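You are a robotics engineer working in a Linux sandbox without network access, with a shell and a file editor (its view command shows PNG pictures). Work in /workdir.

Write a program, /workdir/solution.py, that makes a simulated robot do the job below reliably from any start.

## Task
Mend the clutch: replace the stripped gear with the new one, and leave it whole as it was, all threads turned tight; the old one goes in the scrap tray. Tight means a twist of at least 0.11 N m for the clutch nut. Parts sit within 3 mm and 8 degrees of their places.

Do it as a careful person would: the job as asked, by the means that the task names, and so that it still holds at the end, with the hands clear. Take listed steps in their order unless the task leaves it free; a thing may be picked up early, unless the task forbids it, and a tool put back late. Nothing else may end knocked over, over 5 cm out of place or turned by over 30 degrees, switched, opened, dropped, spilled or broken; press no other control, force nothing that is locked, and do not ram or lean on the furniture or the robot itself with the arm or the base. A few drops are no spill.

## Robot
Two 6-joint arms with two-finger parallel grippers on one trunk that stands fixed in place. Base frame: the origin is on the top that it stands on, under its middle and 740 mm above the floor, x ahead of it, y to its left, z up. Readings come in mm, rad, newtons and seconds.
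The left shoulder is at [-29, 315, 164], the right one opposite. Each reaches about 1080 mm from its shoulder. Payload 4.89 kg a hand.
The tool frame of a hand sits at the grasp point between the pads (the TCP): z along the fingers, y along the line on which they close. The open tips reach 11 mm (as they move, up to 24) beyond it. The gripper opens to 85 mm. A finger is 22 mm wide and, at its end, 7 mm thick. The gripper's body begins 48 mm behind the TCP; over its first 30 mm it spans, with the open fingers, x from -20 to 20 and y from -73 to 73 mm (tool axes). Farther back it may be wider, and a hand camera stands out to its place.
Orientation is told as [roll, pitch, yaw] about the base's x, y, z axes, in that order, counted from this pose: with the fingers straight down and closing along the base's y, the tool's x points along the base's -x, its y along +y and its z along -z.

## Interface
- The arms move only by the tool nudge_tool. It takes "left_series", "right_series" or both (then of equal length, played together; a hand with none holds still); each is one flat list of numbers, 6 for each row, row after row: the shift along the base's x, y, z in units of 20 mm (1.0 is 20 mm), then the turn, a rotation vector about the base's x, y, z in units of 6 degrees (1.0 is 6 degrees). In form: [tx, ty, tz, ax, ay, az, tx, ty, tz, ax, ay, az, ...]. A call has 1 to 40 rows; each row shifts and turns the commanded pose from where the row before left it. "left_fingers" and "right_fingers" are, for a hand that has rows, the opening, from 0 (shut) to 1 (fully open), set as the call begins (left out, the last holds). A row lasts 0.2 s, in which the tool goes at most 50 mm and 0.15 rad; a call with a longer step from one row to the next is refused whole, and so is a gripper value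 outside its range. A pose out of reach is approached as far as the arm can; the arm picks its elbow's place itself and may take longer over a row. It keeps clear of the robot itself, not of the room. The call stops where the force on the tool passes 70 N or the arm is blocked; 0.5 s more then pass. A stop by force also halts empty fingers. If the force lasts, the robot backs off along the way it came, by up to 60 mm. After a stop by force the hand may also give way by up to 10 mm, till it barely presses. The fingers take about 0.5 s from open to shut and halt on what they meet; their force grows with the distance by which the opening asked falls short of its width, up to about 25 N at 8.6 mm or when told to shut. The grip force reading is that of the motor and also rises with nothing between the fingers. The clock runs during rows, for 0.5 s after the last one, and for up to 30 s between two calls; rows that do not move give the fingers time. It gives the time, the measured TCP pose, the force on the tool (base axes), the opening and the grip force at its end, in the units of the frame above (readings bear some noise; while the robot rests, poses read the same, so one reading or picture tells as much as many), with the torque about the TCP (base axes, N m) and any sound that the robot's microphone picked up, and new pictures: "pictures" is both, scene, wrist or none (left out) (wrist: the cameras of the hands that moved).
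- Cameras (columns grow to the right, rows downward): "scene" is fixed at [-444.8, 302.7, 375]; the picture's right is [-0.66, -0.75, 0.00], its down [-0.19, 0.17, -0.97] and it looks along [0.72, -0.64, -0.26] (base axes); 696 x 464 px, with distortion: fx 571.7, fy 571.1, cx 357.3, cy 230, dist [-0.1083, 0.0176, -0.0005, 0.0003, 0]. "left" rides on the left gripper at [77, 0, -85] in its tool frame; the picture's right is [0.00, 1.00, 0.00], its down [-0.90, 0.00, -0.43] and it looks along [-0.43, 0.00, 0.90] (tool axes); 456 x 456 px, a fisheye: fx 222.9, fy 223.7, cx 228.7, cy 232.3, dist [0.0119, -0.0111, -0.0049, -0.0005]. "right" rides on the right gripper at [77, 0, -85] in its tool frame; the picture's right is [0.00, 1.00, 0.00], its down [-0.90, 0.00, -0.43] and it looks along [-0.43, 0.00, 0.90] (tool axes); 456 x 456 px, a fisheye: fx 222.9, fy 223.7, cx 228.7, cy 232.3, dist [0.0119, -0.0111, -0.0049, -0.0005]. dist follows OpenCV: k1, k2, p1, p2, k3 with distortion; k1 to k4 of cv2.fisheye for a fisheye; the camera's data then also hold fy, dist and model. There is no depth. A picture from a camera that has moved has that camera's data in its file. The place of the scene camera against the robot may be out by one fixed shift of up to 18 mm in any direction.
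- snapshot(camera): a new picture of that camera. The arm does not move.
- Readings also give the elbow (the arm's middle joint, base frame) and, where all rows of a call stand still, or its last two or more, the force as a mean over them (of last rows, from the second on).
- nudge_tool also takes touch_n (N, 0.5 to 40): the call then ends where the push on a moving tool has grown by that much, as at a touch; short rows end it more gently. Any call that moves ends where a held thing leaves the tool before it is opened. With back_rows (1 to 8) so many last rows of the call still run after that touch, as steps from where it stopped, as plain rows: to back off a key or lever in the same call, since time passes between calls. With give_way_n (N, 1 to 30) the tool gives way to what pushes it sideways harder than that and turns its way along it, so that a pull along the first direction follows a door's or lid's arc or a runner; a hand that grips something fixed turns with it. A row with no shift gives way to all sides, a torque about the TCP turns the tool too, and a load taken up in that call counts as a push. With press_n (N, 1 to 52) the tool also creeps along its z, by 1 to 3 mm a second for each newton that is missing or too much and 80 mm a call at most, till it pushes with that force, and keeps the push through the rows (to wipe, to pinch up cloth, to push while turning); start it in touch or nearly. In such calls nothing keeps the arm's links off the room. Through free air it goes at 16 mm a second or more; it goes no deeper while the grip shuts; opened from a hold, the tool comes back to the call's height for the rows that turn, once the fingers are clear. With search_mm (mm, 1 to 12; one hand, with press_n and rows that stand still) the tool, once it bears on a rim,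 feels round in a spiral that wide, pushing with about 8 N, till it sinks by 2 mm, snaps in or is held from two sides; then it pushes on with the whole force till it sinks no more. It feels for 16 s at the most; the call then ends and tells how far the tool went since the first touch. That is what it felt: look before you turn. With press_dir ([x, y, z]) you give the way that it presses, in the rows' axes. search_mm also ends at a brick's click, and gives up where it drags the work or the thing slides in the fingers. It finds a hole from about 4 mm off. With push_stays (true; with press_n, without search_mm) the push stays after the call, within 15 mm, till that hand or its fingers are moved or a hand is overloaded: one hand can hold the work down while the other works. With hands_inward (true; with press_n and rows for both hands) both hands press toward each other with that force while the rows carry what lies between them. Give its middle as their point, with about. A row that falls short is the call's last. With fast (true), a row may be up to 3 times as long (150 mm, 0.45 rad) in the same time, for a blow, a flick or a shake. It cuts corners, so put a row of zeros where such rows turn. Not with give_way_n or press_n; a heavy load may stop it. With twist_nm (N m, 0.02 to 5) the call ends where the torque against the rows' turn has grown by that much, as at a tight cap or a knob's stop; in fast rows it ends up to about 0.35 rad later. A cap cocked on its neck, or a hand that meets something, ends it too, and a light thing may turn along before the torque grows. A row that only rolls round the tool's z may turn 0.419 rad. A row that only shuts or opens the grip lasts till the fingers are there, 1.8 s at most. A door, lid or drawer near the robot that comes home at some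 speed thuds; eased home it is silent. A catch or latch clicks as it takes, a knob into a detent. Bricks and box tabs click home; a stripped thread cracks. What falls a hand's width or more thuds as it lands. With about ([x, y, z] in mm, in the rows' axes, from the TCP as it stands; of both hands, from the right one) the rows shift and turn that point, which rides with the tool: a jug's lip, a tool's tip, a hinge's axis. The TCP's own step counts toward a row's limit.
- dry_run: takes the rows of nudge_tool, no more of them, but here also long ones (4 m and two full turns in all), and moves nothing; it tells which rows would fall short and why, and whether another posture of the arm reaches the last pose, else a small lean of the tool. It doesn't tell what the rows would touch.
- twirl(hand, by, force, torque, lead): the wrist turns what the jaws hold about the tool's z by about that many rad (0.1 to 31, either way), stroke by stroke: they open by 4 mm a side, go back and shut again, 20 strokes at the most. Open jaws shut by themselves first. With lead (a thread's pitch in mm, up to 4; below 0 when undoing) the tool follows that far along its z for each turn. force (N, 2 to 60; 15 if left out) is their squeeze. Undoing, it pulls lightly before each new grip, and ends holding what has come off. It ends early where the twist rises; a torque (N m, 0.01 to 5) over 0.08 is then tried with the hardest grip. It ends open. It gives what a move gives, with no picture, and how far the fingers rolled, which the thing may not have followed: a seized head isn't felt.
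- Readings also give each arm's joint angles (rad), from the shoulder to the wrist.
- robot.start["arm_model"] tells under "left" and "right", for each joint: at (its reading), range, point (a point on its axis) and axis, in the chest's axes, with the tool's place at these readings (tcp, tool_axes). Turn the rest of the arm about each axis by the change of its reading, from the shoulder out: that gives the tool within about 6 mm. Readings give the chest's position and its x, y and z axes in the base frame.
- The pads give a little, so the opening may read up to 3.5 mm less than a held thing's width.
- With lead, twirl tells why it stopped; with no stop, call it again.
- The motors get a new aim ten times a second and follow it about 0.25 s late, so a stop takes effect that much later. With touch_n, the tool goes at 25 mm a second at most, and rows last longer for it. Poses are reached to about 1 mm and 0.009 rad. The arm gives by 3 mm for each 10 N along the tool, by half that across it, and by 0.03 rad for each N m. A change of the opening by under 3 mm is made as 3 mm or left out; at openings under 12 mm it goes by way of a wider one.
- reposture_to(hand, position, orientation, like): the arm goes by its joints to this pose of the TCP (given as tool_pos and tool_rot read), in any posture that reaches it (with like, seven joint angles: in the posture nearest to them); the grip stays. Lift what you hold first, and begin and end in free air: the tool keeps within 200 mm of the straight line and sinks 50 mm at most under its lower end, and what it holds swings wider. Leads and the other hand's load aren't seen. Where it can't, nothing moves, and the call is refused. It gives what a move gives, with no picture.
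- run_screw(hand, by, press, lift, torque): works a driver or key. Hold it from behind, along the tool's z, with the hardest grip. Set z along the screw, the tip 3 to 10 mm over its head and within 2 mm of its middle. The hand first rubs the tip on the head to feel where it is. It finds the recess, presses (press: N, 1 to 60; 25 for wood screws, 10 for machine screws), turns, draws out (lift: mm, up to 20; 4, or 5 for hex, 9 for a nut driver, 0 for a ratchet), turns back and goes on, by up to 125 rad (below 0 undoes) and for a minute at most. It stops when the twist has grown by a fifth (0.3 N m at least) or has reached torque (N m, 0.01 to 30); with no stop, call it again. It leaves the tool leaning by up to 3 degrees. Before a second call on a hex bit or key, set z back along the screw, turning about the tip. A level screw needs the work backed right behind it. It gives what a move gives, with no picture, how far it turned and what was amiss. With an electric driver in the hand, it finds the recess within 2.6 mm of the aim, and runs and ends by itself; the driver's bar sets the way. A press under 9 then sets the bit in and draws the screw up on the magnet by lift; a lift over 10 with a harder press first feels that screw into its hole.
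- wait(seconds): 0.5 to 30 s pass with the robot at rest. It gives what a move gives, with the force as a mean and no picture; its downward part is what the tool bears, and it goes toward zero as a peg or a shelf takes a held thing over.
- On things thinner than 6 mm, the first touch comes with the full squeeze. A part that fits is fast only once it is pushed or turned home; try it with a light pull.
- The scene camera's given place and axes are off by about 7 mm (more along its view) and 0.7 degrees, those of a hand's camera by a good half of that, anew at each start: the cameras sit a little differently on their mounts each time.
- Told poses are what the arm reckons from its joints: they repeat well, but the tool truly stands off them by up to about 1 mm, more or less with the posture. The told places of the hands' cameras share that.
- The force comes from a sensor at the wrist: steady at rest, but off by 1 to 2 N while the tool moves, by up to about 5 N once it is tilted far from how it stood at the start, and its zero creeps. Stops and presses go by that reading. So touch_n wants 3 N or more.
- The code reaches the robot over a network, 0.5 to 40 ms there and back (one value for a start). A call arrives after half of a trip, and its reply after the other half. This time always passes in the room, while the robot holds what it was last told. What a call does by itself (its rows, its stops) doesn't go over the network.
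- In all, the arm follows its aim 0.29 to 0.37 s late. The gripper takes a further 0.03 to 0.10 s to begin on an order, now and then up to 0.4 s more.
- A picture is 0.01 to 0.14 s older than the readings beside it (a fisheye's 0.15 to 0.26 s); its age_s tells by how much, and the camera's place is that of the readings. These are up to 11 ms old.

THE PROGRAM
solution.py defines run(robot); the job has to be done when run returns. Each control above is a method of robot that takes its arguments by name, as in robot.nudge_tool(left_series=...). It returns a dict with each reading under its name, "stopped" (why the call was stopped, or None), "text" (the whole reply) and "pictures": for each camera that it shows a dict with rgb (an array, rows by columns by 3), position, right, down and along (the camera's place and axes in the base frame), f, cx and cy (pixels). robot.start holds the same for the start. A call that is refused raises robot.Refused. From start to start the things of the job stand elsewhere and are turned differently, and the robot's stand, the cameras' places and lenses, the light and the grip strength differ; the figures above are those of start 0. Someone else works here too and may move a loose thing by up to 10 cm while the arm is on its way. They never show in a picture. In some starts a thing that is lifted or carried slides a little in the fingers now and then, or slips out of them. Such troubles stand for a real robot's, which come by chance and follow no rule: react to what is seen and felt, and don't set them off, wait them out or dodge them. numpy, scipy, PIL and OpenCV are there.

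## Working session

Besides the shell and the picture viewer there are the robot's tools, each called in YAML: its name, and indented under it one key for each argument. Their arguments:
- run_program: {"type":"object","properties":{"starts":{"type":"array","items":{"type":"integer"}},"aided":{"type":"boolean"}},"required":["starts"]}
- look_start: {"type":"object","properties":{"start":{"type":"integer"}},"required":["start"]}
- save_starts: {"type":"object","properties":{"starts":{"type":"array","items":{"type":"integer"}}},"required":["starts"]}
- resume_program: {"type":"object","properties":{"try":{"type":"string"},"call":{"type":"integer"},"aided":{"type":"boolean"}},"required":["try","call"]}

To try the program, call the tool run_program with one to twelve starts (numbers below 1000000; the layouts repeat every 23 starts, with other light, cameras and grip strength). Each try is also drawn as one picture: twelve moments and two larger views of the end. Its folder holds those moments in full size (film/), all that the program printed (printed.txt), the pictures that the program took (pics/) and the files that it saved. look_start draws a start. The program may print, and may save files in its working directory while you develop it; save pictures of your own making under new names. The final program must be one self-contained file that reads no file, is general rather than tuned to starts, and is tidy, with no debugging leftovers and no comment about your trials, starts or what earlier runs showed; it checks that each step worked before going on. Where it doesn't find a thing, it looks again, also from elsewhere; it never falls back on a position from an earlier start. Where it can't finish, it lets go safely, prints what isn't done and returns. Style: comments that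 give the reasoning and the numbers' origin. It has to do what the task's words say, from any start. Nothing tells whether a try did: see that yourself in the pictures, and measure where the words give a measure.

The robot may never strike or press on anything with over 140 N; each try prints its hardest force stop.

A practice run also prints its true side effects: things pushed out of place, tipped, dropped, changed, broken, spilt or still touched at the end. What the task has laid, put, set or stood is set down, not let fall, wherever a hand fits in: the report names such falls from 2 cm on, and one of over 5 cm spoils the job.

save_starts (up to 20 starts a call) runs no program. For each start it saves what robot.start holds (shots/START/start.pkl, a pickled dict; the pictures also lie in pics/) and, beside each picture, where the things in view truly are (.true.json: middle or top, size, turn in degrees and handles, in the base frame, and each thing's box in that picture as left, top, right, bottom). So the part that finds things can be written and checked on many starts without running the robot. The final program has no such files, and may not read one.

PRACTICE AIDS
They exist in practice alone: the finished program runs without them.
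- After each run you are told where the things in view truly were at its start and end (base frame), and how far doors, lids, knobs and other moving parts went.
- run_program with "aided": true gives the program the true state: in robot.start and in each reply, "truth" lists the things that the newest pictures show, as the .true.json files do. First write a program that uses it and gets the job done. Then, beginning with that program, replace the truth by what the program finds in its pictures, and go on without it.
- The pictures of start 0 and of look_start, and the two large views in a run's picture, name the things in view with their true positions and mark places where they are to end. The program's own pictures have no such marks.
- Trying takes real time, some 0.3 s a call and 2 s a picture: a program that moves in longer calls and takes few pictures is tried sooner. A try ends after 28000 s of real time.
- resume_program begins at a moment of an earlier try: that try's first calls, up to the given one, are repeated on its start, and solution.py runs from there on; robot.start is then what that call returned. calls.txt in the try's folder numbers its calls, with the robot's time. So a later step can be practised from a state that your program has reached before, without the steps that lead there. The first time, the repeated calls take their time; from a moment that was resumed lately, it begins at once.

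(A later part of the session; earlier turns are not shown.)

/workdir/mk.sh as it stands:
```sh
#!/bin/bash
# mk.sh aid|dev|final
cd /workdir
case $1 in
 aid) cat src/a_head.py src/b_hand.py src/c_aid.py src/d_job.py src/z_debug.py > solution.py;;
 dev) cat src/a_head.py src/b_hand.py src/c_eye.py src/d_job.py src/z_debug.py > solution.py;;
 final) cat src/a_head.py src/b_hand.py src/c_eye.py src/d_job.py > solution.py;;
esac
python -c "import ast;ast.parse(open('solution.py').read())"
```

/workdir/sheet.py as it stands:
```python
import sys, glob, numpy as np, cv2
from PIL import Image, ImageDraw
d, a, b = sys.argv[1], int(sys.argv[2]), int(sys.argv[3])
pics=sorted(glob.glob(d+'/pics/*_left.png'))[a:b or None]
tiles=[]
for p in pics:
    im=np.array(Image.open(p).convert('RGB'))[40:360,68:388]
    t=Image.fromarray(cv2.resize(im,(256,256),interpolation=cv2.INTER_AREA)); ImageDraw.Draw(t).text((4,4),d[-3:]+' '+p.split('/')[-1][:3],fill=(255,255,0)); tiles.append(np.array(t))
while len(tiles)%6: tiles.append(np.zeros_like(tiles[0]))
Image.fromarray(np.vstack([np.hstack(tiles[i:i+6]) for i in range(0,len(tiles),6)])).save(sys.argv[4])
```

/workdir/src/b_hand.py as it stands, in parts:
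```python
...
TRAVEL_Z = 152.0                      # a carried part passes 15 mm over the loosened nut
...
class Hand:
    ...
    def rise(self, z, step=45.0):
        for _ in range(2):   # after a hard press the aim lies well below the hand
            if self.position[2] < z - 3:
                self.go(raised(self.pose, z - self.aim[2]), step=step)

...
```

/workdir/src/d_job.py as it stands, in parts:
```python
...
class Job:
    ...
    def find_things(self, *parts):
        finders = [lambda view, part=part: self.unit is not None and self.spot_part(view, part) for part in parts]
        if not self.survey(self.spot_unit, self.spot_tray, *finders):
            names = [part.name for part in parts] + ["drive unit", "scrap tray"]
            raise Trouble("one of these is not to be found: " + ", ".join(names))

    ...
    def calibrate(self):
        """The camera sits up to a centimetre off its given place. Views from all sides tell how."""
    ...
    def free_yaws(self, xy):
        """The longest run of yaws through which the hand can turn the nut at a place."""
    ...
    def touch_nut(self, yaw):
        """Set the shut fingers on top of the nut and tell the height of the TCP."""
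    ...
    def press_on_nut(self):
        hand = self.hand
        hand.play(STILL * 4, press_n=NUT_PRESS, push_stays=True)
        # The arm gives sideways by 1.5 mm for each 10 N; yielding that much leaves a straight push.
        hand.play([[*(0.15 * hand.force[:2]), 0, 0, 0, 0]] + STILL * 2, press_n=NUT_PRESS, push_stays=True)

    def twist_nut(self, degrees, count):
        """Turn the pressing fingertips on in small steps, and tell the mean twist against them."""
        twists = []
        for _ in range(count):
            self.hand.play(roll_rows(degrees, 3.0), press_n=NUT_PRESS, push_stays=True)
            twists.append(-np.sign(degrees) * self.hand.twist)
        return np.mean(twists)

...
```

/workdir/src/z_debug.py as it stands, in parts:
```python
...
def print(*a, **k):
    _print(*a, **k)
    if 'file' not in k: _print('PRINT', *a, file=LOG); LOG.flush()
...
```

View /workdir/sheet_a.png

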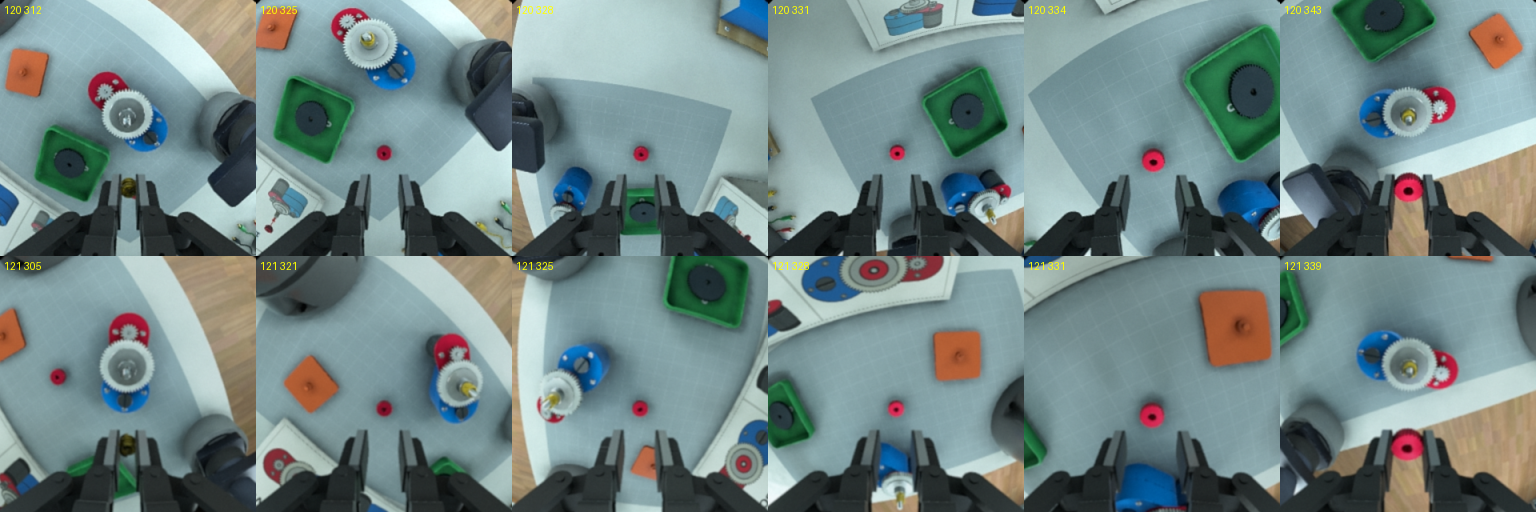

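View /workdir/sheet_b.png

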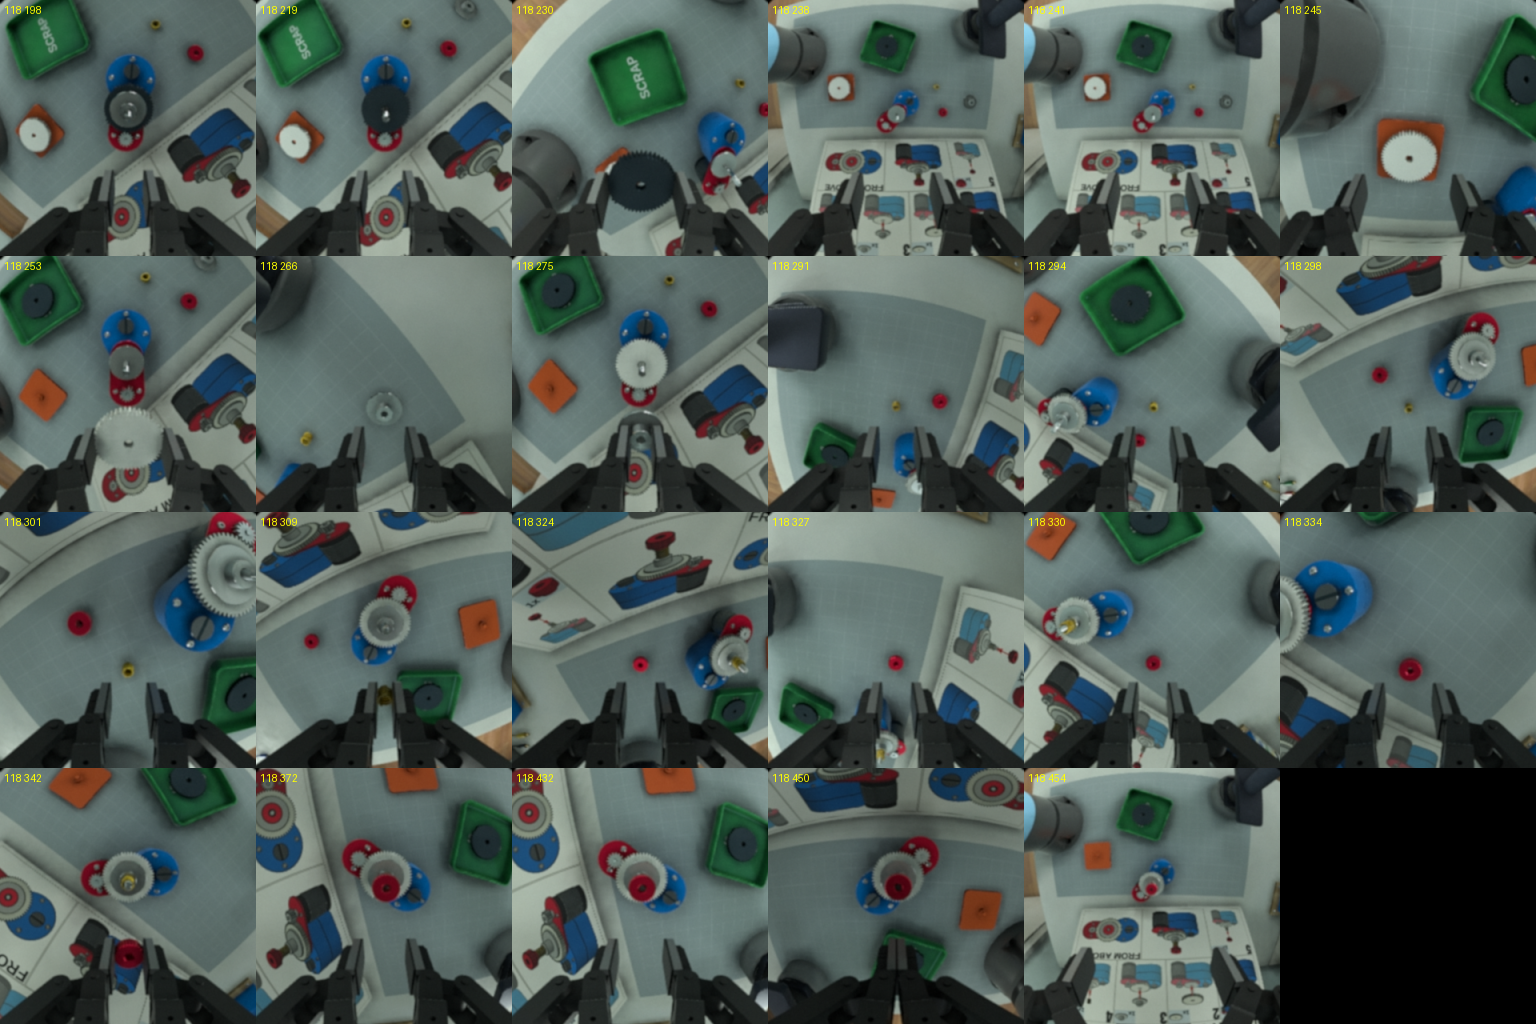

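View /workdir/sheet_c.png

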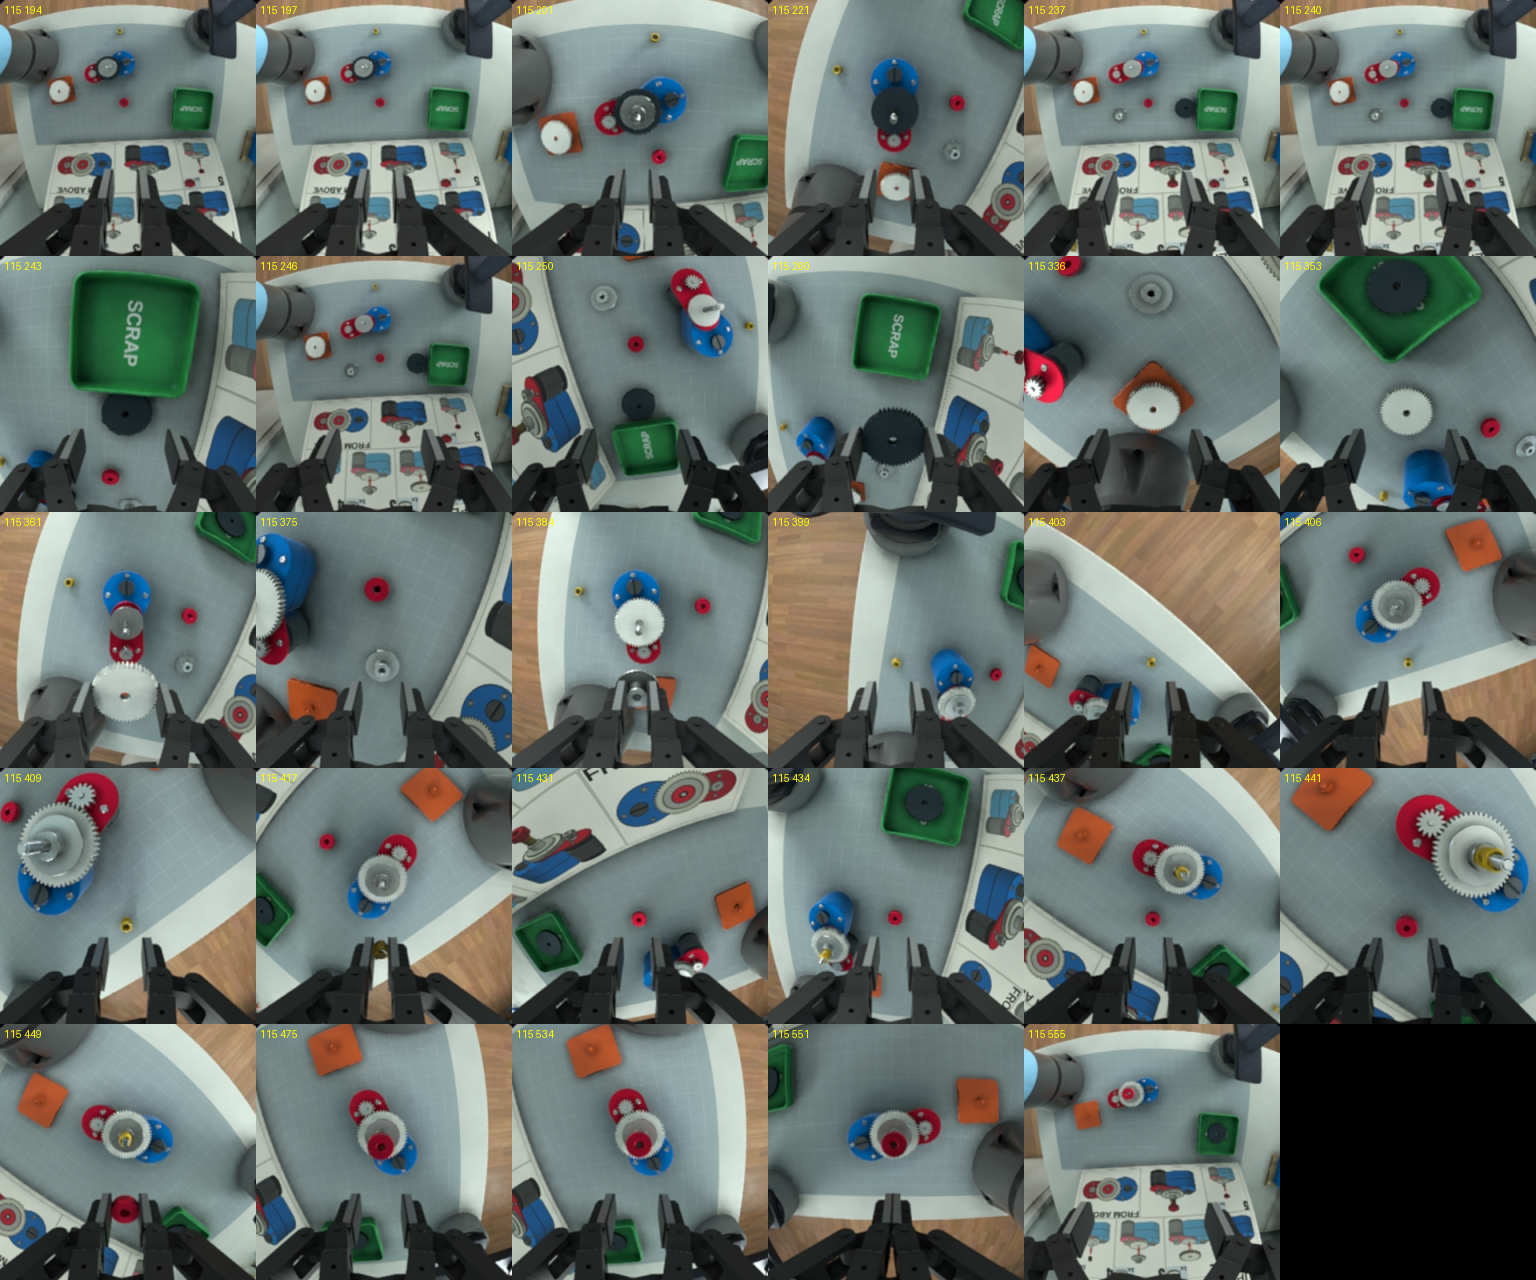

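run_program:
  starts: [124,125,126,127,128,129,130,131,132,133,134,135]

```text
start 124: the program ran to its end; ended at 595 s after 403 calls; force stops 0; side effects: none; picture: runs/052_start124/film.png
truly, at the start (base frame, mm): drive unit middle [138.0, -167.0, 51.0], turned -27.0 degrees; new gear middle [150.0, -300.0, 17.0], turned -74.0 degrees; pressure plate middle [140.0, -168.0, 71.0], turned -27.0 degrees; clutch spring middle [140.0, -168.0, 85.0], turned -27.0 degrees; clutch nut middle [140.0, -168.0, 98.0], turned -27.0 degrees; stripped gear middle [140.0, -168.0, 62.0], turned -27.0 degrees; scrap tray top [150.0, -25.0, 4.0], turned -90.0 degrees; leaflet middle [352.0, -239.0, 133.0], turned -86.0 degrees; scrap tray middle [150.0, -25.0, 11.0], turned -90.0 degrees
truly, at the end (base frame, mm): drive unit middle [139.0, -167.0, 51.0], turned -27.0 degrees; new gear middle [141.0, -169.0, 61.0], turned -107.0 degrees; pressure plate middle [141.0, -169.0, 71.0], turned -2.0 degrees; clutch nut middle [141.0, -168.0, 98.0], turned 72.0 degrees; stripped gear middle [151.0, -25.0, 8.0], turned 5.0 degrees; scrap tray top [150.0, -25.0, 4.0], turned -90.0 degrees; leaflet middle [352.0, -239.0, 133.0], turned -86.0 degrees; gear stand middle [150.0, -300.0, 9.0], turned -74.0 degrees; scrap tray middle [150.0, -25.0, 11.0], turned -90.0 degrees
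The clutch is mended.

start 125: the program ran to its end; ended at 608 s after 419 calls; force stops 0; side effects: none; picture: runs/052_start125/film.png
truly, at the start (base frame, mm): drive unit middle [162.0, -200.0, 51.0], turned -85.0 degrees; new gear middle [34.0, -288.0, 17.0], turned -60.0 degrees; pressure plate middle [163.0, -202.0, 71.0], turned -85.0 degrees; clutch spring middle [163.0, -202.0, 85.0], turned -85.0 degrees; clutch nut middle [163.0, -202.0, 98.0], turned -85.0 degrees; stripped gear middle [163.0, -202.0, 62.0], turned -85.0 degrees; scrap tray top [150.0, -25.0, 4.0], turned -90.0 degrees; leaflet middle [375.0, -140.0, 133.0], turned -84.0 degrees; scrap tray middle [150.0, -25.0, 11.0], turned -90.0 degrees
truly, at the end (base frame, mm): drive unit middle [164.0, -204.0, 51.0], turned -84.0 degrees; new gear middle [164.0, -206.0, 61.0], turned -90.0 degrees; pressure plate middle [164.0, -206.0, 71.0], turned -59.0 degrees; clutch spring middle [164.0, -206.0, 85.0], turned -63.0 degrees; clutch nut middle [164.0, -206.0, 98.0], turned -21.0 degrees; stripped gear middle [150.0, -24.0, 8.0], turned 5.0 degrees; scrap tray top [150.0, -25.0, 4.0], turned -90.0 degrees; leaflet middle [375.0, -140.0, 133.0], turned -84.0 degrees; scrap tray middle [150.0, -25.0, 11.0], turned -90.0 degrees; gear stand middle [34.0, -288.0, 9.0], turned -60.0 degrees
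The clutch is mended.

start 126: the program ran to its end; ended at 597 s after 408 calls; force stops 0; side effects: none; picture: runs/052_start126/film.png
truly, at the start (base frame, mm): drive unit middle [213.0, -169.0, 51.0], turned -135.0 degrees; new gear middle [162.0, -318.0, 17.0], turned -122.0 degrees; pressure plate middle [212.0, -170.0, 71.0], turned -135.0 degrees; clutch spring middle [212.0, -170.0, 85.0], turned -135.0 degrees; clutch nut middle [212.0, -170.0, 98.0], turned -135.0 degrees; stripped gear middle [212.0, -170.0, 62.0], turned -135.0 degrees; scrap tray top [200.0, -25.0, 4.0], turned -90.0 degrees; leaflet middle [405.0, -135.0, 133.0], turned -92.0 degrees; scrap tray middle [200.0, -25.0, 11.0], turned -90.0 degrees; gear stand middle [162.0, -318.0, 9.0], turned -122.0 degrees
truly, at the end (base frame, mm): drive unit middle [215.0, -171.0, 51.0], turned -135.0 degrees; new gear middle [214.0, -172.0, 61.0], turned -82.0 degrees; pressure plate middle [214.0, -172.0, 71.0], turned -145.0 degrees; clutch nut middle [214.0, -172.0, 98.0], turned -59.0 degrees; stripped gear middle [199.0, -26.0, 8.0], turned -175.0 degrees; scrap tray top [200.0, -25.0, 4.0], turned -90.0 degrees; leaflet middle [405.0, -135.0, 133.0], turned -92.0 degrees; gear stand middle [162.0, -317.0, 9.0], turned -122.0 degrees; scrap tray middle [200.0, -25.0, 11.0], turned -90.0 degrees
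The clutch is mended.

start 127: the program ran to its end; ended at 609 s after 403 calls; force stops 0; side effects: none; picture: runs/052_start127/film.png
truly, at the start (base frame, mm): drive unit middle [60.0, -130.0, 51.0], turned -74.0 degrees; new gear middle [253.0, -245.0, 17.0], turned -124.0 degrees; pressure plate middle [60.0, -131.0, 71.0], turned -74.0 degrees; clutch spring middle [60.0, -131.0, 85.0], turned -74.0 degrees; clutch nut middle [60.0, -131.0, 98.0], turned -74.0 degrees; stripped gear middle [60.0, -131.0, 62.0], turned -74.0 degrees; scrap tray top [238.0, -102.0, 4.0], turned 98.0 degrees; leaflet middle [429.0, -190.0, 133.0], turned -90.0 degrees; scrap tray middle [238.0, -102.0, 11.0], turned 98.0 degrees; gear stand middle [253.0, -245.0, 9.0], turned -124.0 degrees
truly, at the end (base frame, mm): drive unit middle [64.0, -134.0, 51.0], turned -80.0 degrees; new gear middle [64.0, -136.0, 61.0], turned 152.0 degrees; pressure plate middle [64.0, -137.0, 71.0], turned -78.0 degrees; clutch spring middle [64.0, -137.0, 85.0], turned -161.0 degrees; clutch nut middle [64.0, -136.0, 98.0], turned -27.0 degrees; stripped gear middle [240.0, -104.0, 8.0], turned 5.0 degrees; scrap tray top [238.0, -102.0, 4.0], turned 98.0 degrees; leaflet middle [429.0, -190.0, 133.0], turned -90.0 degrees; scrap tray middle [238.0, -102.0, 11.0], turned 98.0 degrees; gear stand middle [253.0, -245.0, 9.0], turned -124.0 degrees
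The clutch is mended.

start 128: the program ran to its end; ended at 590 s after 400 calls; force stops 0; side effects: none; picture: runs/052_start128/film.png
truly, at the start (base frame, mm): drive unit middle [216.0, -163.0, 51.0], turned -64.0 degrees; new gear middle [232.0, -366.0, 17.0], turned -82.0 degrees; pressure plate middle [217.0, -164.0, 71.0], turned -64.0 degrees; clutch spring middle [217.0, -164.0, 85.0], turned -64.0 degrees; clutch nut middle [217.0, -164.0, 98.0], turned -64.0 degrees; stripped gear middle [217.0, -164.0, 62.0], turned -64.0 degrees; scrap tray top [200.0, -25.0, 4.0], turned -90.0 degrees; leaflet middle [393.0, -149.0, 133.0], turned -93.0 degrees; gear stand middle [232.0, -366.0, 9.0], turned -82.0 degrees; scrap tray middle [200.0, -25.0, 11.0], turned -90.0 degrees
truly, at the end (base frame, mm): drive unit middle [220.0, -165.0, 51.0], turned -60.0 degrees; new gear middle [221.0, -167.0, 61.0], turned -138.0 degrees; pressure plate middle [221.0, -167.0, 71.0], turned -31.0 degrees; clutch spring middle [221.0, -167.0, 85.0], turned -61.0 degrees; clutch nut middle [221.0, -167.0, 98.0], turned 47.0 degrees; stripped gear middle [200.0, -25.0, 8.0], turned 5.0 degrees; scrap tray top [200.0, -25.0, 4.0], turned -90.0 degrees; leaflet middle [393.0, -149.0, 133.0], turned -93.0 degrees; scrap tray middle [200.0, -25.0, 11.0], turned -90.0 degrees; gear stand middle [232.0, -366.0, 9.0], turned -82.0 degrees
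The clutch is mended.

start 129: the program ran to its end; ended at 622 s after 406 calls; force stops 0; side effects: none; picture: runs/052_start129/film.png
truly, at the start (base frame, mm): drive unit middle [266.0, -194.0, 51.0], turned -116.0 degrees; new gear middle [173.0, -331.0, 17.0], turned -101.0 degrees; pressure plate middle [265.0, -196.0, 71.0], turned -116.0 degrees; clutch spring middle [265.0, -196.0, 85.0], turned -116.0 degrees; clutch nut middle [265.0, -196.0, 98.0], turned -116.0 degrees; stripped gear middle [265.0, -196.0, 62.0], turned -116.0 degrees; scrap tray top [200.0, -25.0, 4.0], turned -90.0 degrees; leaflet middle [431.0, -164.0, 133.0], turned -90.0 degrees; scrap tray middle [200.0, -25.0, 11.0], turned -90.0 degrees
truly, at the end (base frame, mm): drive unit middle [269.0, -197.0, 51.0], turned -113.0 degrees; new gear middle [267.0, -198.0, 61.0], turned -38.0 degrees; pressure plate middle [267.0, -199.0, 71.0], turned -118.0 degrees; clutch spring middle [267.0, -199.0, 85.0], turned -123.0 degrees; clutch nut middle [268.0, -199.0, 98.0], turned -40.0 degrees; stripped gear middle [199.0, -26.0, 8.0], turned -175.0 degrees; scrap tray top [200.0, -25.0, 4.0], turned -90.0 degrees; leaflet middle [431.0, -164.0, 133.0], turned -90.0 degrees; scrap tray middle [200.0, -25.0, 11.0], turned -90.0 degrees; gear stand middle [173.0, -331.0, 9.0], turned -101.0 degrees
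The clutch is mended.

start 130: the program ran to its end; ended at 688 s after 445 calls; force stops 0; side effects: none; picture: runs/052_start130/film.png
truly, at the start (base frame, mm): drive unit middle [266.0, -177.0, 51.0], turned -74.0 degrees; new gear middle [255.0, -300.0, 17.0], turned -86.0 degrees; pressure plate middle [267.0, -179.0, 71.0], turned -74.0 degrees; clutch spring middle [267.0, -179.0, 85.0], turned -74.0 degrees; clutch nut middle [267.0, -179.0, 98.0], turned -74.0 degrees; stripped gear middle [267.0, -179.0, 62.0], turned -74.0 degrees; scrap tray top [110.0, -182.0, 4.0], turned -167.0 degrees; leaflet middle [430.0, -186.0, 133.0], turned -90.0 degrees; gear stand middle [255.0, -300.0, 9.0], turned -86.0 degrees
truly, at the end (base frame, mm): drive unit middle [266.0, -182.0, 51.0], turned -73.0 degrees; new gear middle [267.0, -184.0, 61.0], turned -179.0 degrees; pressure plate middle [267.0, -184.0, 71.0], turned -89.0 degrees; clutch nut middle [267.0, -184.0, 98.0], turned 2.0 degrees; stripped gear middle [110.0, -182.0, 8.0], turned -2.0 degrees; scrap tray top [110.0, -182.0, 4.0], turned -167.0 degrees; leaflet middle [430.0, -186.0, 133.0], turned -90.0 degrees; scrap tray middle [110.0, -182.0, 11.0], turned -167.0 degrees; gear stand middle [255.0, -300.0, 9.0], turned -86.0 degrees
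the part slipped out of the fingers; trying again
The clutch is mended.

start 131: the program ran to its end; ended at 608 s after 409 calls; force stops 0; side effects: none; picture: runs/052_start131/film.png
truly, at the start (base frame, mm): drive unit middle [83.0, -141.0, 51.0], turned -101.0 degrees; new gear middle [216.0, -352.0, 17.0], turned -113.0 degrees; pressure plate middle [82.0, -143.0, 71.0], turned -101.0 degrees; clutch nut middle [82.0, -143.0, 98.0], turned -101.0 degrees; stripped gear middle [82.0, -143.0, 62.0], turned -101.0 degrees; scrap tray top [205.0, -220.0, 4.0], turned 57.0 degrees; leaflet middle [407.0, -196.0, 133.0], turned -93.0 degrees
truly, at the end (base frame, mm): drive unit middle [86.0, -141.0, 51.0], turned -100.0 degrees; new gear middle [86.0, -143.0, 61.0], turned -47.0 degrees; pressure plate middle [86.0, -142.0, 71.0], turned -95.0 degrees; clutch nut middle [86.0, -143.0, 98.0], turned -9.0 degrees; stripped gear middle [204.0, -220.0, 8.0], turned -175.0 degrees; scrap tray top [205.0, -220.0, 4.0], turned 57.0 degrees; leaflet middle [407.0, -196.0, 133.0], turned -93.0 degrees; scrap tray middle [205.0, -220.0, 11.0], turned 57.0 degrees; gear stand middle [216.0, -351.0, 9.0], turned -113.0 degrees
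The clutch is mended.

start 132: the program ran to its end; ended at 590 s after 406 calls; force stops 0; side effects: none; picture: runs/052_start132/film.png
truly, at the start (base frame, mm): drive unit middle [289.0, -310.0, 51.0], turned -88.0 degrees; new gear middle [151.0, -313.0, 17.0], turned -100.0 degrees; pressure plate middle [289.0, -312.0, 71.0], turned -88.0 degrees; clutch spring middle [289.0, -312.0, 85.0], turned -88.0 degrees; clutch nut middle [289.0, -312.0, 98.0], turned -88.0 degrees; stripped gear middle [289.0, -312.0, 62.0], turned -88.0 degrees; scrap tray top [173.0, -171.0, 4.0], turned -111.0 degrees; leaflet middle [429.0, -190.0, 133.0], turned -90.0 degrees; scrap tray middle [173.0, -171.0, 11.0], turned -111.0 degrees; gear stand middle [151.0, -313.0, 9.0], turned -100.0 degrees
truly, at the end (base frame, mm): drive unit middle [296.0, -317.0, 51.0], turned -90.0 degrees; new gear middle [296.0, -319.0, 61.0], turned 165.0 degrees; pressure plate middle [296.0, -319.0, 71.0], turned -26.0 degrees; clutch spring middle [296.0, -318.0, 85.0], turned -102.0 degrees; clutch nut middle [296.0, -319.0, 98.0], turned -13.0 degrees; stripped gear middle [174.0, -173.0, 8.0], turned -5.0 degrees; scrap tray top [173.0, -171.0, 4.0], turned -111.0 degrees; scrap tray middle [173.0, -171.0, 11.0], turned -111.0 degrees; leaflet middle [429.0, -190.0, 133.0], turned -90.0 degrees; gear stand middle [151.0, -313.0, 9.0], turned -100.0 degrees
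The clutch is mended.

start 133: the program ran to its end; ended at 590 s after 419 calls; force stops 0; side effects: none; picture: runs/052_start133/film.png
truly, at the start (base frame, mm): drive unit middle [103.0, -196.0, 51.0], turned -42.0 degrees; new gear middle [146.0, -307.0, 17.0], turned -83.0 degrees; pressure plate middle [104.0, -197.0, 71.0], turned -42.0 degrees; clutch spring middle [104.0, -197.0, 85.0], turned -42.0 degrees; clutch nut middle [104.0, -197.0, 98.0], turned -42.0 degrees; stripped gear middle [104.0, -197.0, 62.0], turned -42.0 degrees; scrap tray top [200.0, -25.0, 4.0], turned -90.0 degrees; leaflet middle [397.0, -162.0, 133.0], turned -89.0 degrees; scrap tray middle [200.0, -25.0, 11.0], turned -90.0 degrees
truly, at the end (base frame, mm): drive unit middle [102.0, -199.0, 51.0], turned -37.0 degrees; new gear middle [104.0, -200.0, 61.0], turned -21.0 degrees; pressure plate middle [103.0, -200.0, 71.0], turned -41.0 degrees; clutch spring middle [104.0, -201.0, 85.0], turned -59.0 degrees; clutch nut middle [104.0, -200.0, 98.0], turned 80.0 degrees; stripped gear middle [201.0, -25.0, 8.0], turned 5.0 degrees; scrap tray top [200.0, -25.0, 4.0], turned -90.0 degrees; leaflet middle [397.0, -162.0, 133.0], turned -89.0 degrees; gear stand middle [146.0, -307.0, 9.0], turned -83.0 degrees; scrap tray middle [200.0, -25.0, 11.0], turned -90.0 degrees
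The clutch is mended.

start 134: the program ran to its end; ended at 593 s after 411 calls; force stops 0; side effects: none; picture: runs/052_start134/film.png
truly, at the start (base frame, mm): drive unit middle [71.0, -187.0, 51.0], turned -77.0 degrees; new gear middle [198.0, -332.0, 17.0], turned -64.0 degrees; pressure plate middle [71.0, -189.0, 71.0], turned -77.0 degrees; clutch spring middle [71.0, -189.0, 85.0], turned -77.0 degrees; clutch nut middle [71.0, -189.0, 98.0], turned -77.0 degrees; stripped gear middle [71.0, -189.0, 62.0], turned -77.0 degrees; scrap tray top [200.0, -25.0, 4.0], turned -90.0 degrees; leaflet middle [406.0, -81.0, 133.0], turned -85.0 degrees; scrap tray middle [200.0, -25.0, 11.0], turned -90.0 degrees
truly, at the end (base frame, mm): drive unit middle [75.0, -183.0, 51.0], turned -77.0 degrees; new gear middle [76.0, -185.0, 61.0], turned -146.0 degrees; pressure plate middle [76.0, -185.0, 71.0], turned -82.0 degrees; clutch nut middle [75.0, -185.0, 98.0], turned 7.0 degrees; stripped gear middle [200.0, -26.0, 8.0], turned 5.0 degrees; scrap tray top [200.0, -25.0, 4.0], turned -90.0 degrees; leaflet middle [406.0, -81.0, 133.0], turned -85.0 degrees; scrap tray middle [200.0, -25.0, 11.0], turned -90.0 degrees; gear stand middle [198.0, -331.0, 9.0], turned -64.0 degrees
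The clutch is mended.

start 135: the program ran to its end; ended at 588 s after 410 calls; force stops 0; side effects: none; picture: runs/052_start135/film.png
truly, at the start (base frame, mm): drive unit middle [262.0, -116.0, 51.0], turned -120.0 degrees; new gear middle [199.0, -336.0, 17.0], turned -127.0 degrees; pressure plate middle [261.0, -118.0, 71.0], turned -120.0 degrees; clutch nut middle [261.0, -118.0, 98.0], turned -120.0 degrees; stripped gear middle [261.0, -118.0, 62.0], turned -120.0 degrees; scrap tray top [122.0, -145.0, 4.0], turned -178.0 degrees; leaflet middle [429.0, -190.0, 133.0], turned -90.0 degrees; scrap tray middle [122.0, -145.0, 11.0], turned -178.0 degrees; gear stand middle [199.0, -336.0, 9.0], turned -127.0 degrees
truly, at the end (base frame, mm): drive unit middle [268.0, -121.0, 51.0], turned -118.0 degrees; new gear middle [266.0, -123.0, 61.0], turned -70.0 degrees; pressure plate middle [267.0, -123.0, 71.0], turned -124.0 degrees; clutch nut middle [267.0, -123.0, 98.0], turned -38.0 degrees; stripped gear middle [123.0, -144.0, 8.0], turned -174.0 degrees; scrap tray top [122.0, -145.0, 4.0], turned -178.0 degrees; leaflet middle [429.0, -190.0, 133.0], turned -90.0 degrees; scrap tray middle [122.0, -145.0, 11.0], turned -178.0 degrees; gear stand middle [199.0, -336.0, 9.0], turned -127.0 degrees
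The clutch is mended.
```

```bash
cd /workdir && python - <<'EOF'
import glob, numpy as np, cv2
from PIL import Image, ImageDraw
tiles=[]
for d in sorted(glob.glob('runs/052_start*')):
    p=sorted(glob.glob(d+'/pics/*_left.png'))[-5]
    im=np.array(Image.open(p).convert('RGB'))[90:330,108:348]
    t=Image.fromarray(im); ImageDraw.Draw(t).text((4,4),d[-3:],fill=(255,255,0)); tiles.append(np.array(t))
Image.fromarray(np.vstack([np.hstack(tiles[i:i+6]) for i in (0,6)])).save('sheet_a.png')
EOF
python sheet.py runs/052_start130 11 35 sheet_b.png
cat > src/t_tight.py <<'EOF'

def run(robot):
    job = Job(robot)
    job.new_gear.on_shaft = True; job.old_gear.on_shaft = False
    job.find_things()
    keep = job.find_things
    job.find_things = lambda *parts: keep()
    job.calibrate()
    print("nut top", job.touch_nut(job.free_yaws(job.unit)[0]))
    job.press_on_nut()
    out = []
    for _ in range(30):
        out.append(round(float(job.twist_nut(2.0, 1)), 2))
    print("undoing twist per 2 degrees", out)
    job.hand.rise(TRAVEL_Z)
EOF
cat src/a_head.py src/b_hand.py src/c_eye.py src/d_job.py src/t_tight.py > solution.py; tail -1 runs/052_start13{3,4,5}/calls.txt 2>/dev/null || for k in 133 134 135; do tail -n1 runs/052_start$k/calls.txt; done
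```

```text
419 590.3 s nudge_tool
411 593.2 s nudge_tool
410 587.9 s nudge_tool
```

View /workdir/sheet_a.png

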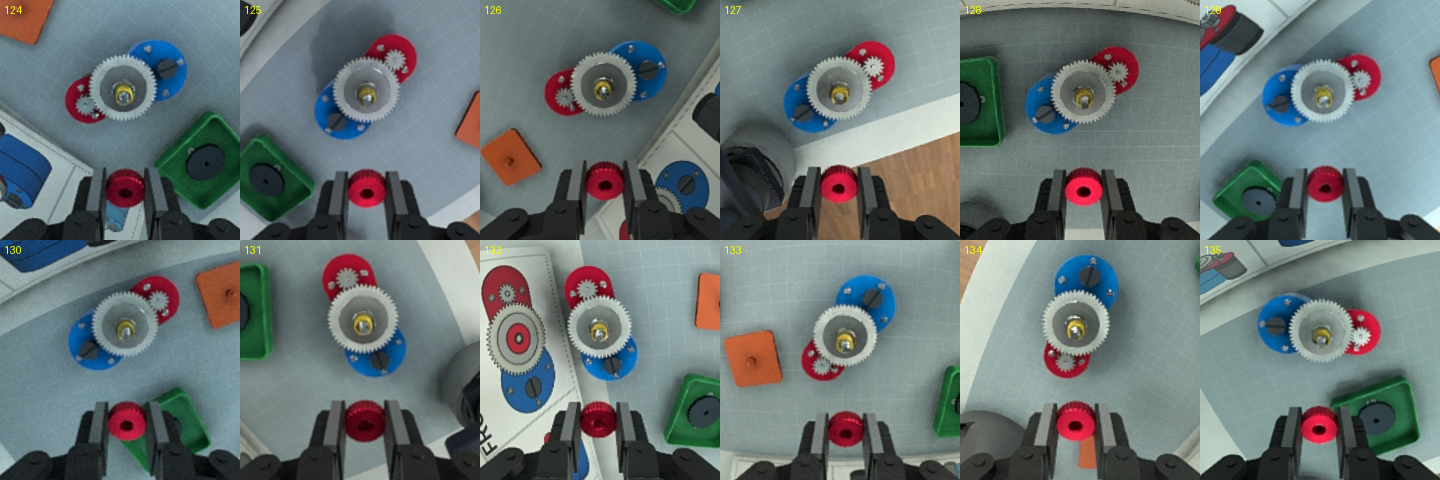

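View /workdir/sheet_b.png

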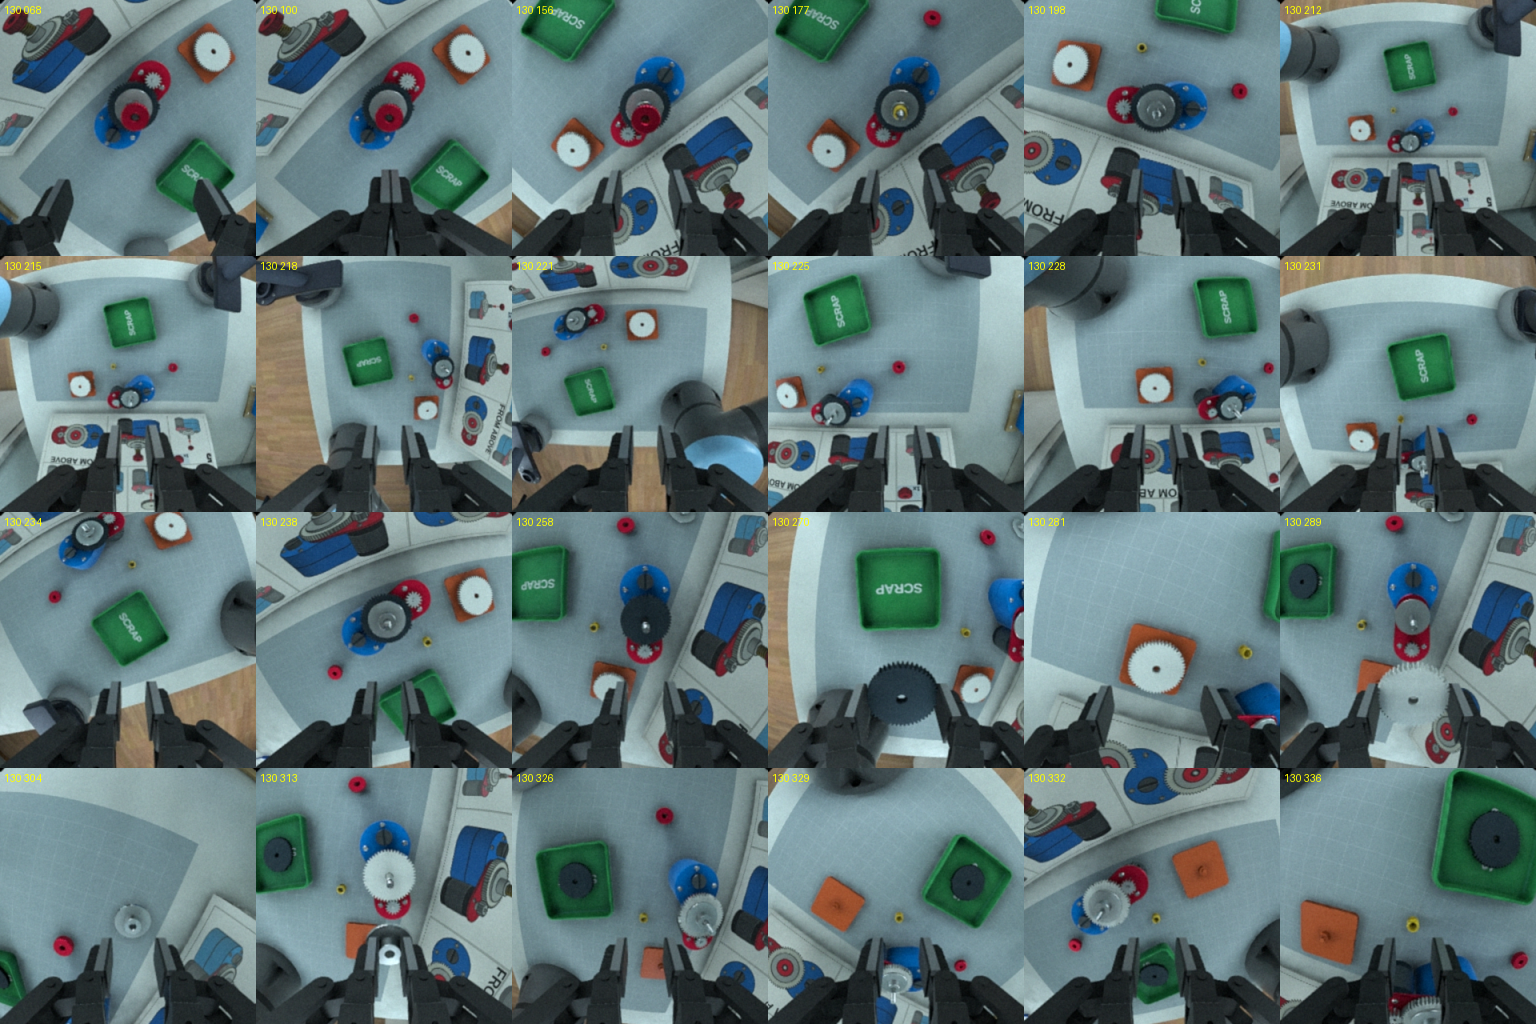

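resume_program:
  try: "052_start133"
  call: 419

```text
start 133: the program ran to its end; ended at 677 s after 84 calls; force stops 0; side effects: none; picture: runs/053_start133/film.png
truly, at the start (base frame, mm): drive unit middle [103.0, -196.0, 51.0], turned -42.0 degrees; new gear middle [146.0, -307.0, 17.0], turned -83.0 degrees; pressure plate middle [104.0, -197.0, 71.0], turned -42.0 degrees; clutch spring middle [104.0, -197.0, 85.0], turned -42.0 degrees; clutch nut middle [104.0, -197.0, 98.0], turned -42.0 degrees; stripped gear middle [104.0, -197.0, 62.0], turned -42.0 degrees; scrap tray top [200.0, -25.0, 4.0], turned -90.0 degrees; leaflet middle [397.0, -162.0, 133.0], turned -89.0 degrees; scrap tray middle [200.0, -25.0, 11.0], turned -90.0 degrees
truly, at the end (base frame, mm): drive unit middle [102.0, -201.0, 51.0], turned -36.0 degrees; new gear middle [104.0, -202.0, 62.0], turned -20.0 degrees; pressure plate middle [103.0, -202.0, 72.0], turned -40.0 degrees; clutch spring middle [104.0, -203.0, 85.0], turned -57.0 degrees; clutch nut middle [104.0, -202.0, 98.0], turned 138.0 degrees; stripped gear middle [201.0, -25.0, 8.0], turned 5.0 degrees; scrap tray top [200.0, -25.0, 4.0], turned -90.0 degrees; gear stand middle [146.0, -307.0, 9.0], turned -83.0 degrees; scrap tray middle [200.0, -25.0, 11.0], turned -90.0 degrees; leaflet middle [397.0, -162.0, 133.0], turned -89.0 degrees
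nut top 128.3
undoing twist per 2 degrees [0.13, 0.2, 0.17, 0.17, 0.15, 0.14, 0.07, 0.03, 0.11, 0.13, 0.03, 0.04, 0.06, 0.08, 0.06, 0.09, 0.07, 0.07, 0.05, 0.04, 0.05, 0.06, 0.03, 0.05, 0.04, 0.01, -0.03, 0.0, 0.04, 0.04]
```

resume_program:
  try: "052_start134"
  call: 411

```text
start 134: the program ran to its end; ended at 679 s after 86 calls; force stops 0; side effects: none; picture: runs/054_start134/film.png
truly, at the start (base frame, mm): drive unit middle [71.0, -187.0, 51.0], turned -77.0 degrees; new gear middle [198.0, -332.0, 17.0], turned -64.0 degrees; pressure plate middle [71.0, -189.0, 71.0], turned -77.0 degrees; clutch spring middle [71.0, -189.0, 85.0], turned -77.0 degrees; clutch nut middle [71.0, -189.0, 98.0], turned -77.0 degrees; stripped gear middle [71.0, -189.0, 62.0], turned -77.0 degrees; scrap tray top [200.0, -25.0, 4.0], turned -90.0 degrees; leaflet middle [406.0, -81.0, 133.0], turned -85.0 degrees; scrap tray middle [200.0, -25.0, 11.0], turned -90.0 degrees
truly, at the end (base frame, mm): drive unit middle [75.0, -184.0, 51.0], turned -76.0 degrees; new gear middle [75.0, -186.0, 62.0], turned -145.0 degrees; pressure plate middle [75.0, -186.0, 72.0], turned -81.0 degrees; clutch nut middle [75.0, -186.0, 98.0], turned 63.0 degrees; stripped gear middle [200.0, -26.0, 8.0], turned 5.0 degrees; scrap tray top [200.0, -25.0, 4.0], turned -90.0 degrees; gear stand middle [198.0, -331.0, 9.0], turned -64.0 degrees; scrap tray middle [200.0, -25.0, 11.0], turned -90.0 degrees; leaflet middle [406.0, -81.0, 133.0], turned -85.0 degrees
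nut top 128.6
undoing twist per 2 degrees [0.21, 0.08, 0.17, 0.19, 0.15, 0.15, 0.08, 0.13, 0.1, 0.08, 0.09, 0.07, 0.08, 0.09, 0.06, 0.04, 0.06, 0.06, 0.04, 0.06, 0.03, -0.04, 0.02, 0.05, 0.04, 0.04, 0.05, 0.03, 0.02, 0.03]
```

resume_program:
  try: "052_start135"
  call: 410

```text
start 135: the program ran to its end; ended at 673 s after 85 calls; force stops 0; side effects: none; picture: runs/055_start135/film.png
truly, at the start (base frame, mm): drive unit middle [262.0, -116.0, 51.0], turned -120.0 degrees; new gear middle [199.0, -336.0, 17.0], turned -127.0 degrees; pressure plate middle [261.0, -118.0, 71.0], turned -120.0 degrees; clutch nut middle [261.0, -118.0, 98.0], turned -120.0 degrees; stripped gear middle [261.0, -118.0, 62.0], turned -120.0 degrees; scrap tray top [122.0, -145.0, 4.0], turned -178.0 degrees; leaflet middle [429.0, -190.0, 133.0], turned -90.0 degrees; scrap tray middle [122.0, -145.0, 11.0], turned -178.0 degrees; gear stand middle [199.0, -336.0, 9.0], turned -127.0 degrees
truly, at the end (base frame, mm): drive unit middle [268.0, -122.0, 51.0], turned -118.0 degrees; new gear middle [267.0, -123.0, 62.0], turned -70.0 degrees; pressure plate middle [267.0, -124.0, 72.0], turned -123.0 degrees; clutch nut middle [267.0, -124.0, 98.0], turned 21.0 degrees; stripped gear middle [123.0, -144.0, 8.0], turned -174.0 degrees; scrap tray top [122.0, -145.0, 4.0], turned -178.0 degrees; leaflet middle [429.0, -190.0, 133.0], turned -90.0 degrees; scrap tray middle [122.0, -145.0, 11.0], turned -178.0 degrees; gear stand middle [199.0, -336.0, 9.0], turned -127.0 degrees
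nut top 128.9
undoing twist per 2 degrees [0.22, 0.21, 0.19, 0.21, 0.18, 0.15, 0.16, 0.14, 0.12, 0.13, 0.1, 0.1, 0.1, 0.04, 0.06, 0.06, 0.07, -0.01, 0.05, 0.03, 0.04, 0.04, 0.05, 0.06, 0.05, 0.03, 0.05, 0.04, 0.0, 0.03]
```

```bash
cd /workdir && ./mk.sh final && md5sum solution.py sol_051.py
```

```text
66c86903b5fd20b104b2a54939d170b1  solution.py
66c86903b5fd20b104b2a54939d170b1  sol_051.py
```

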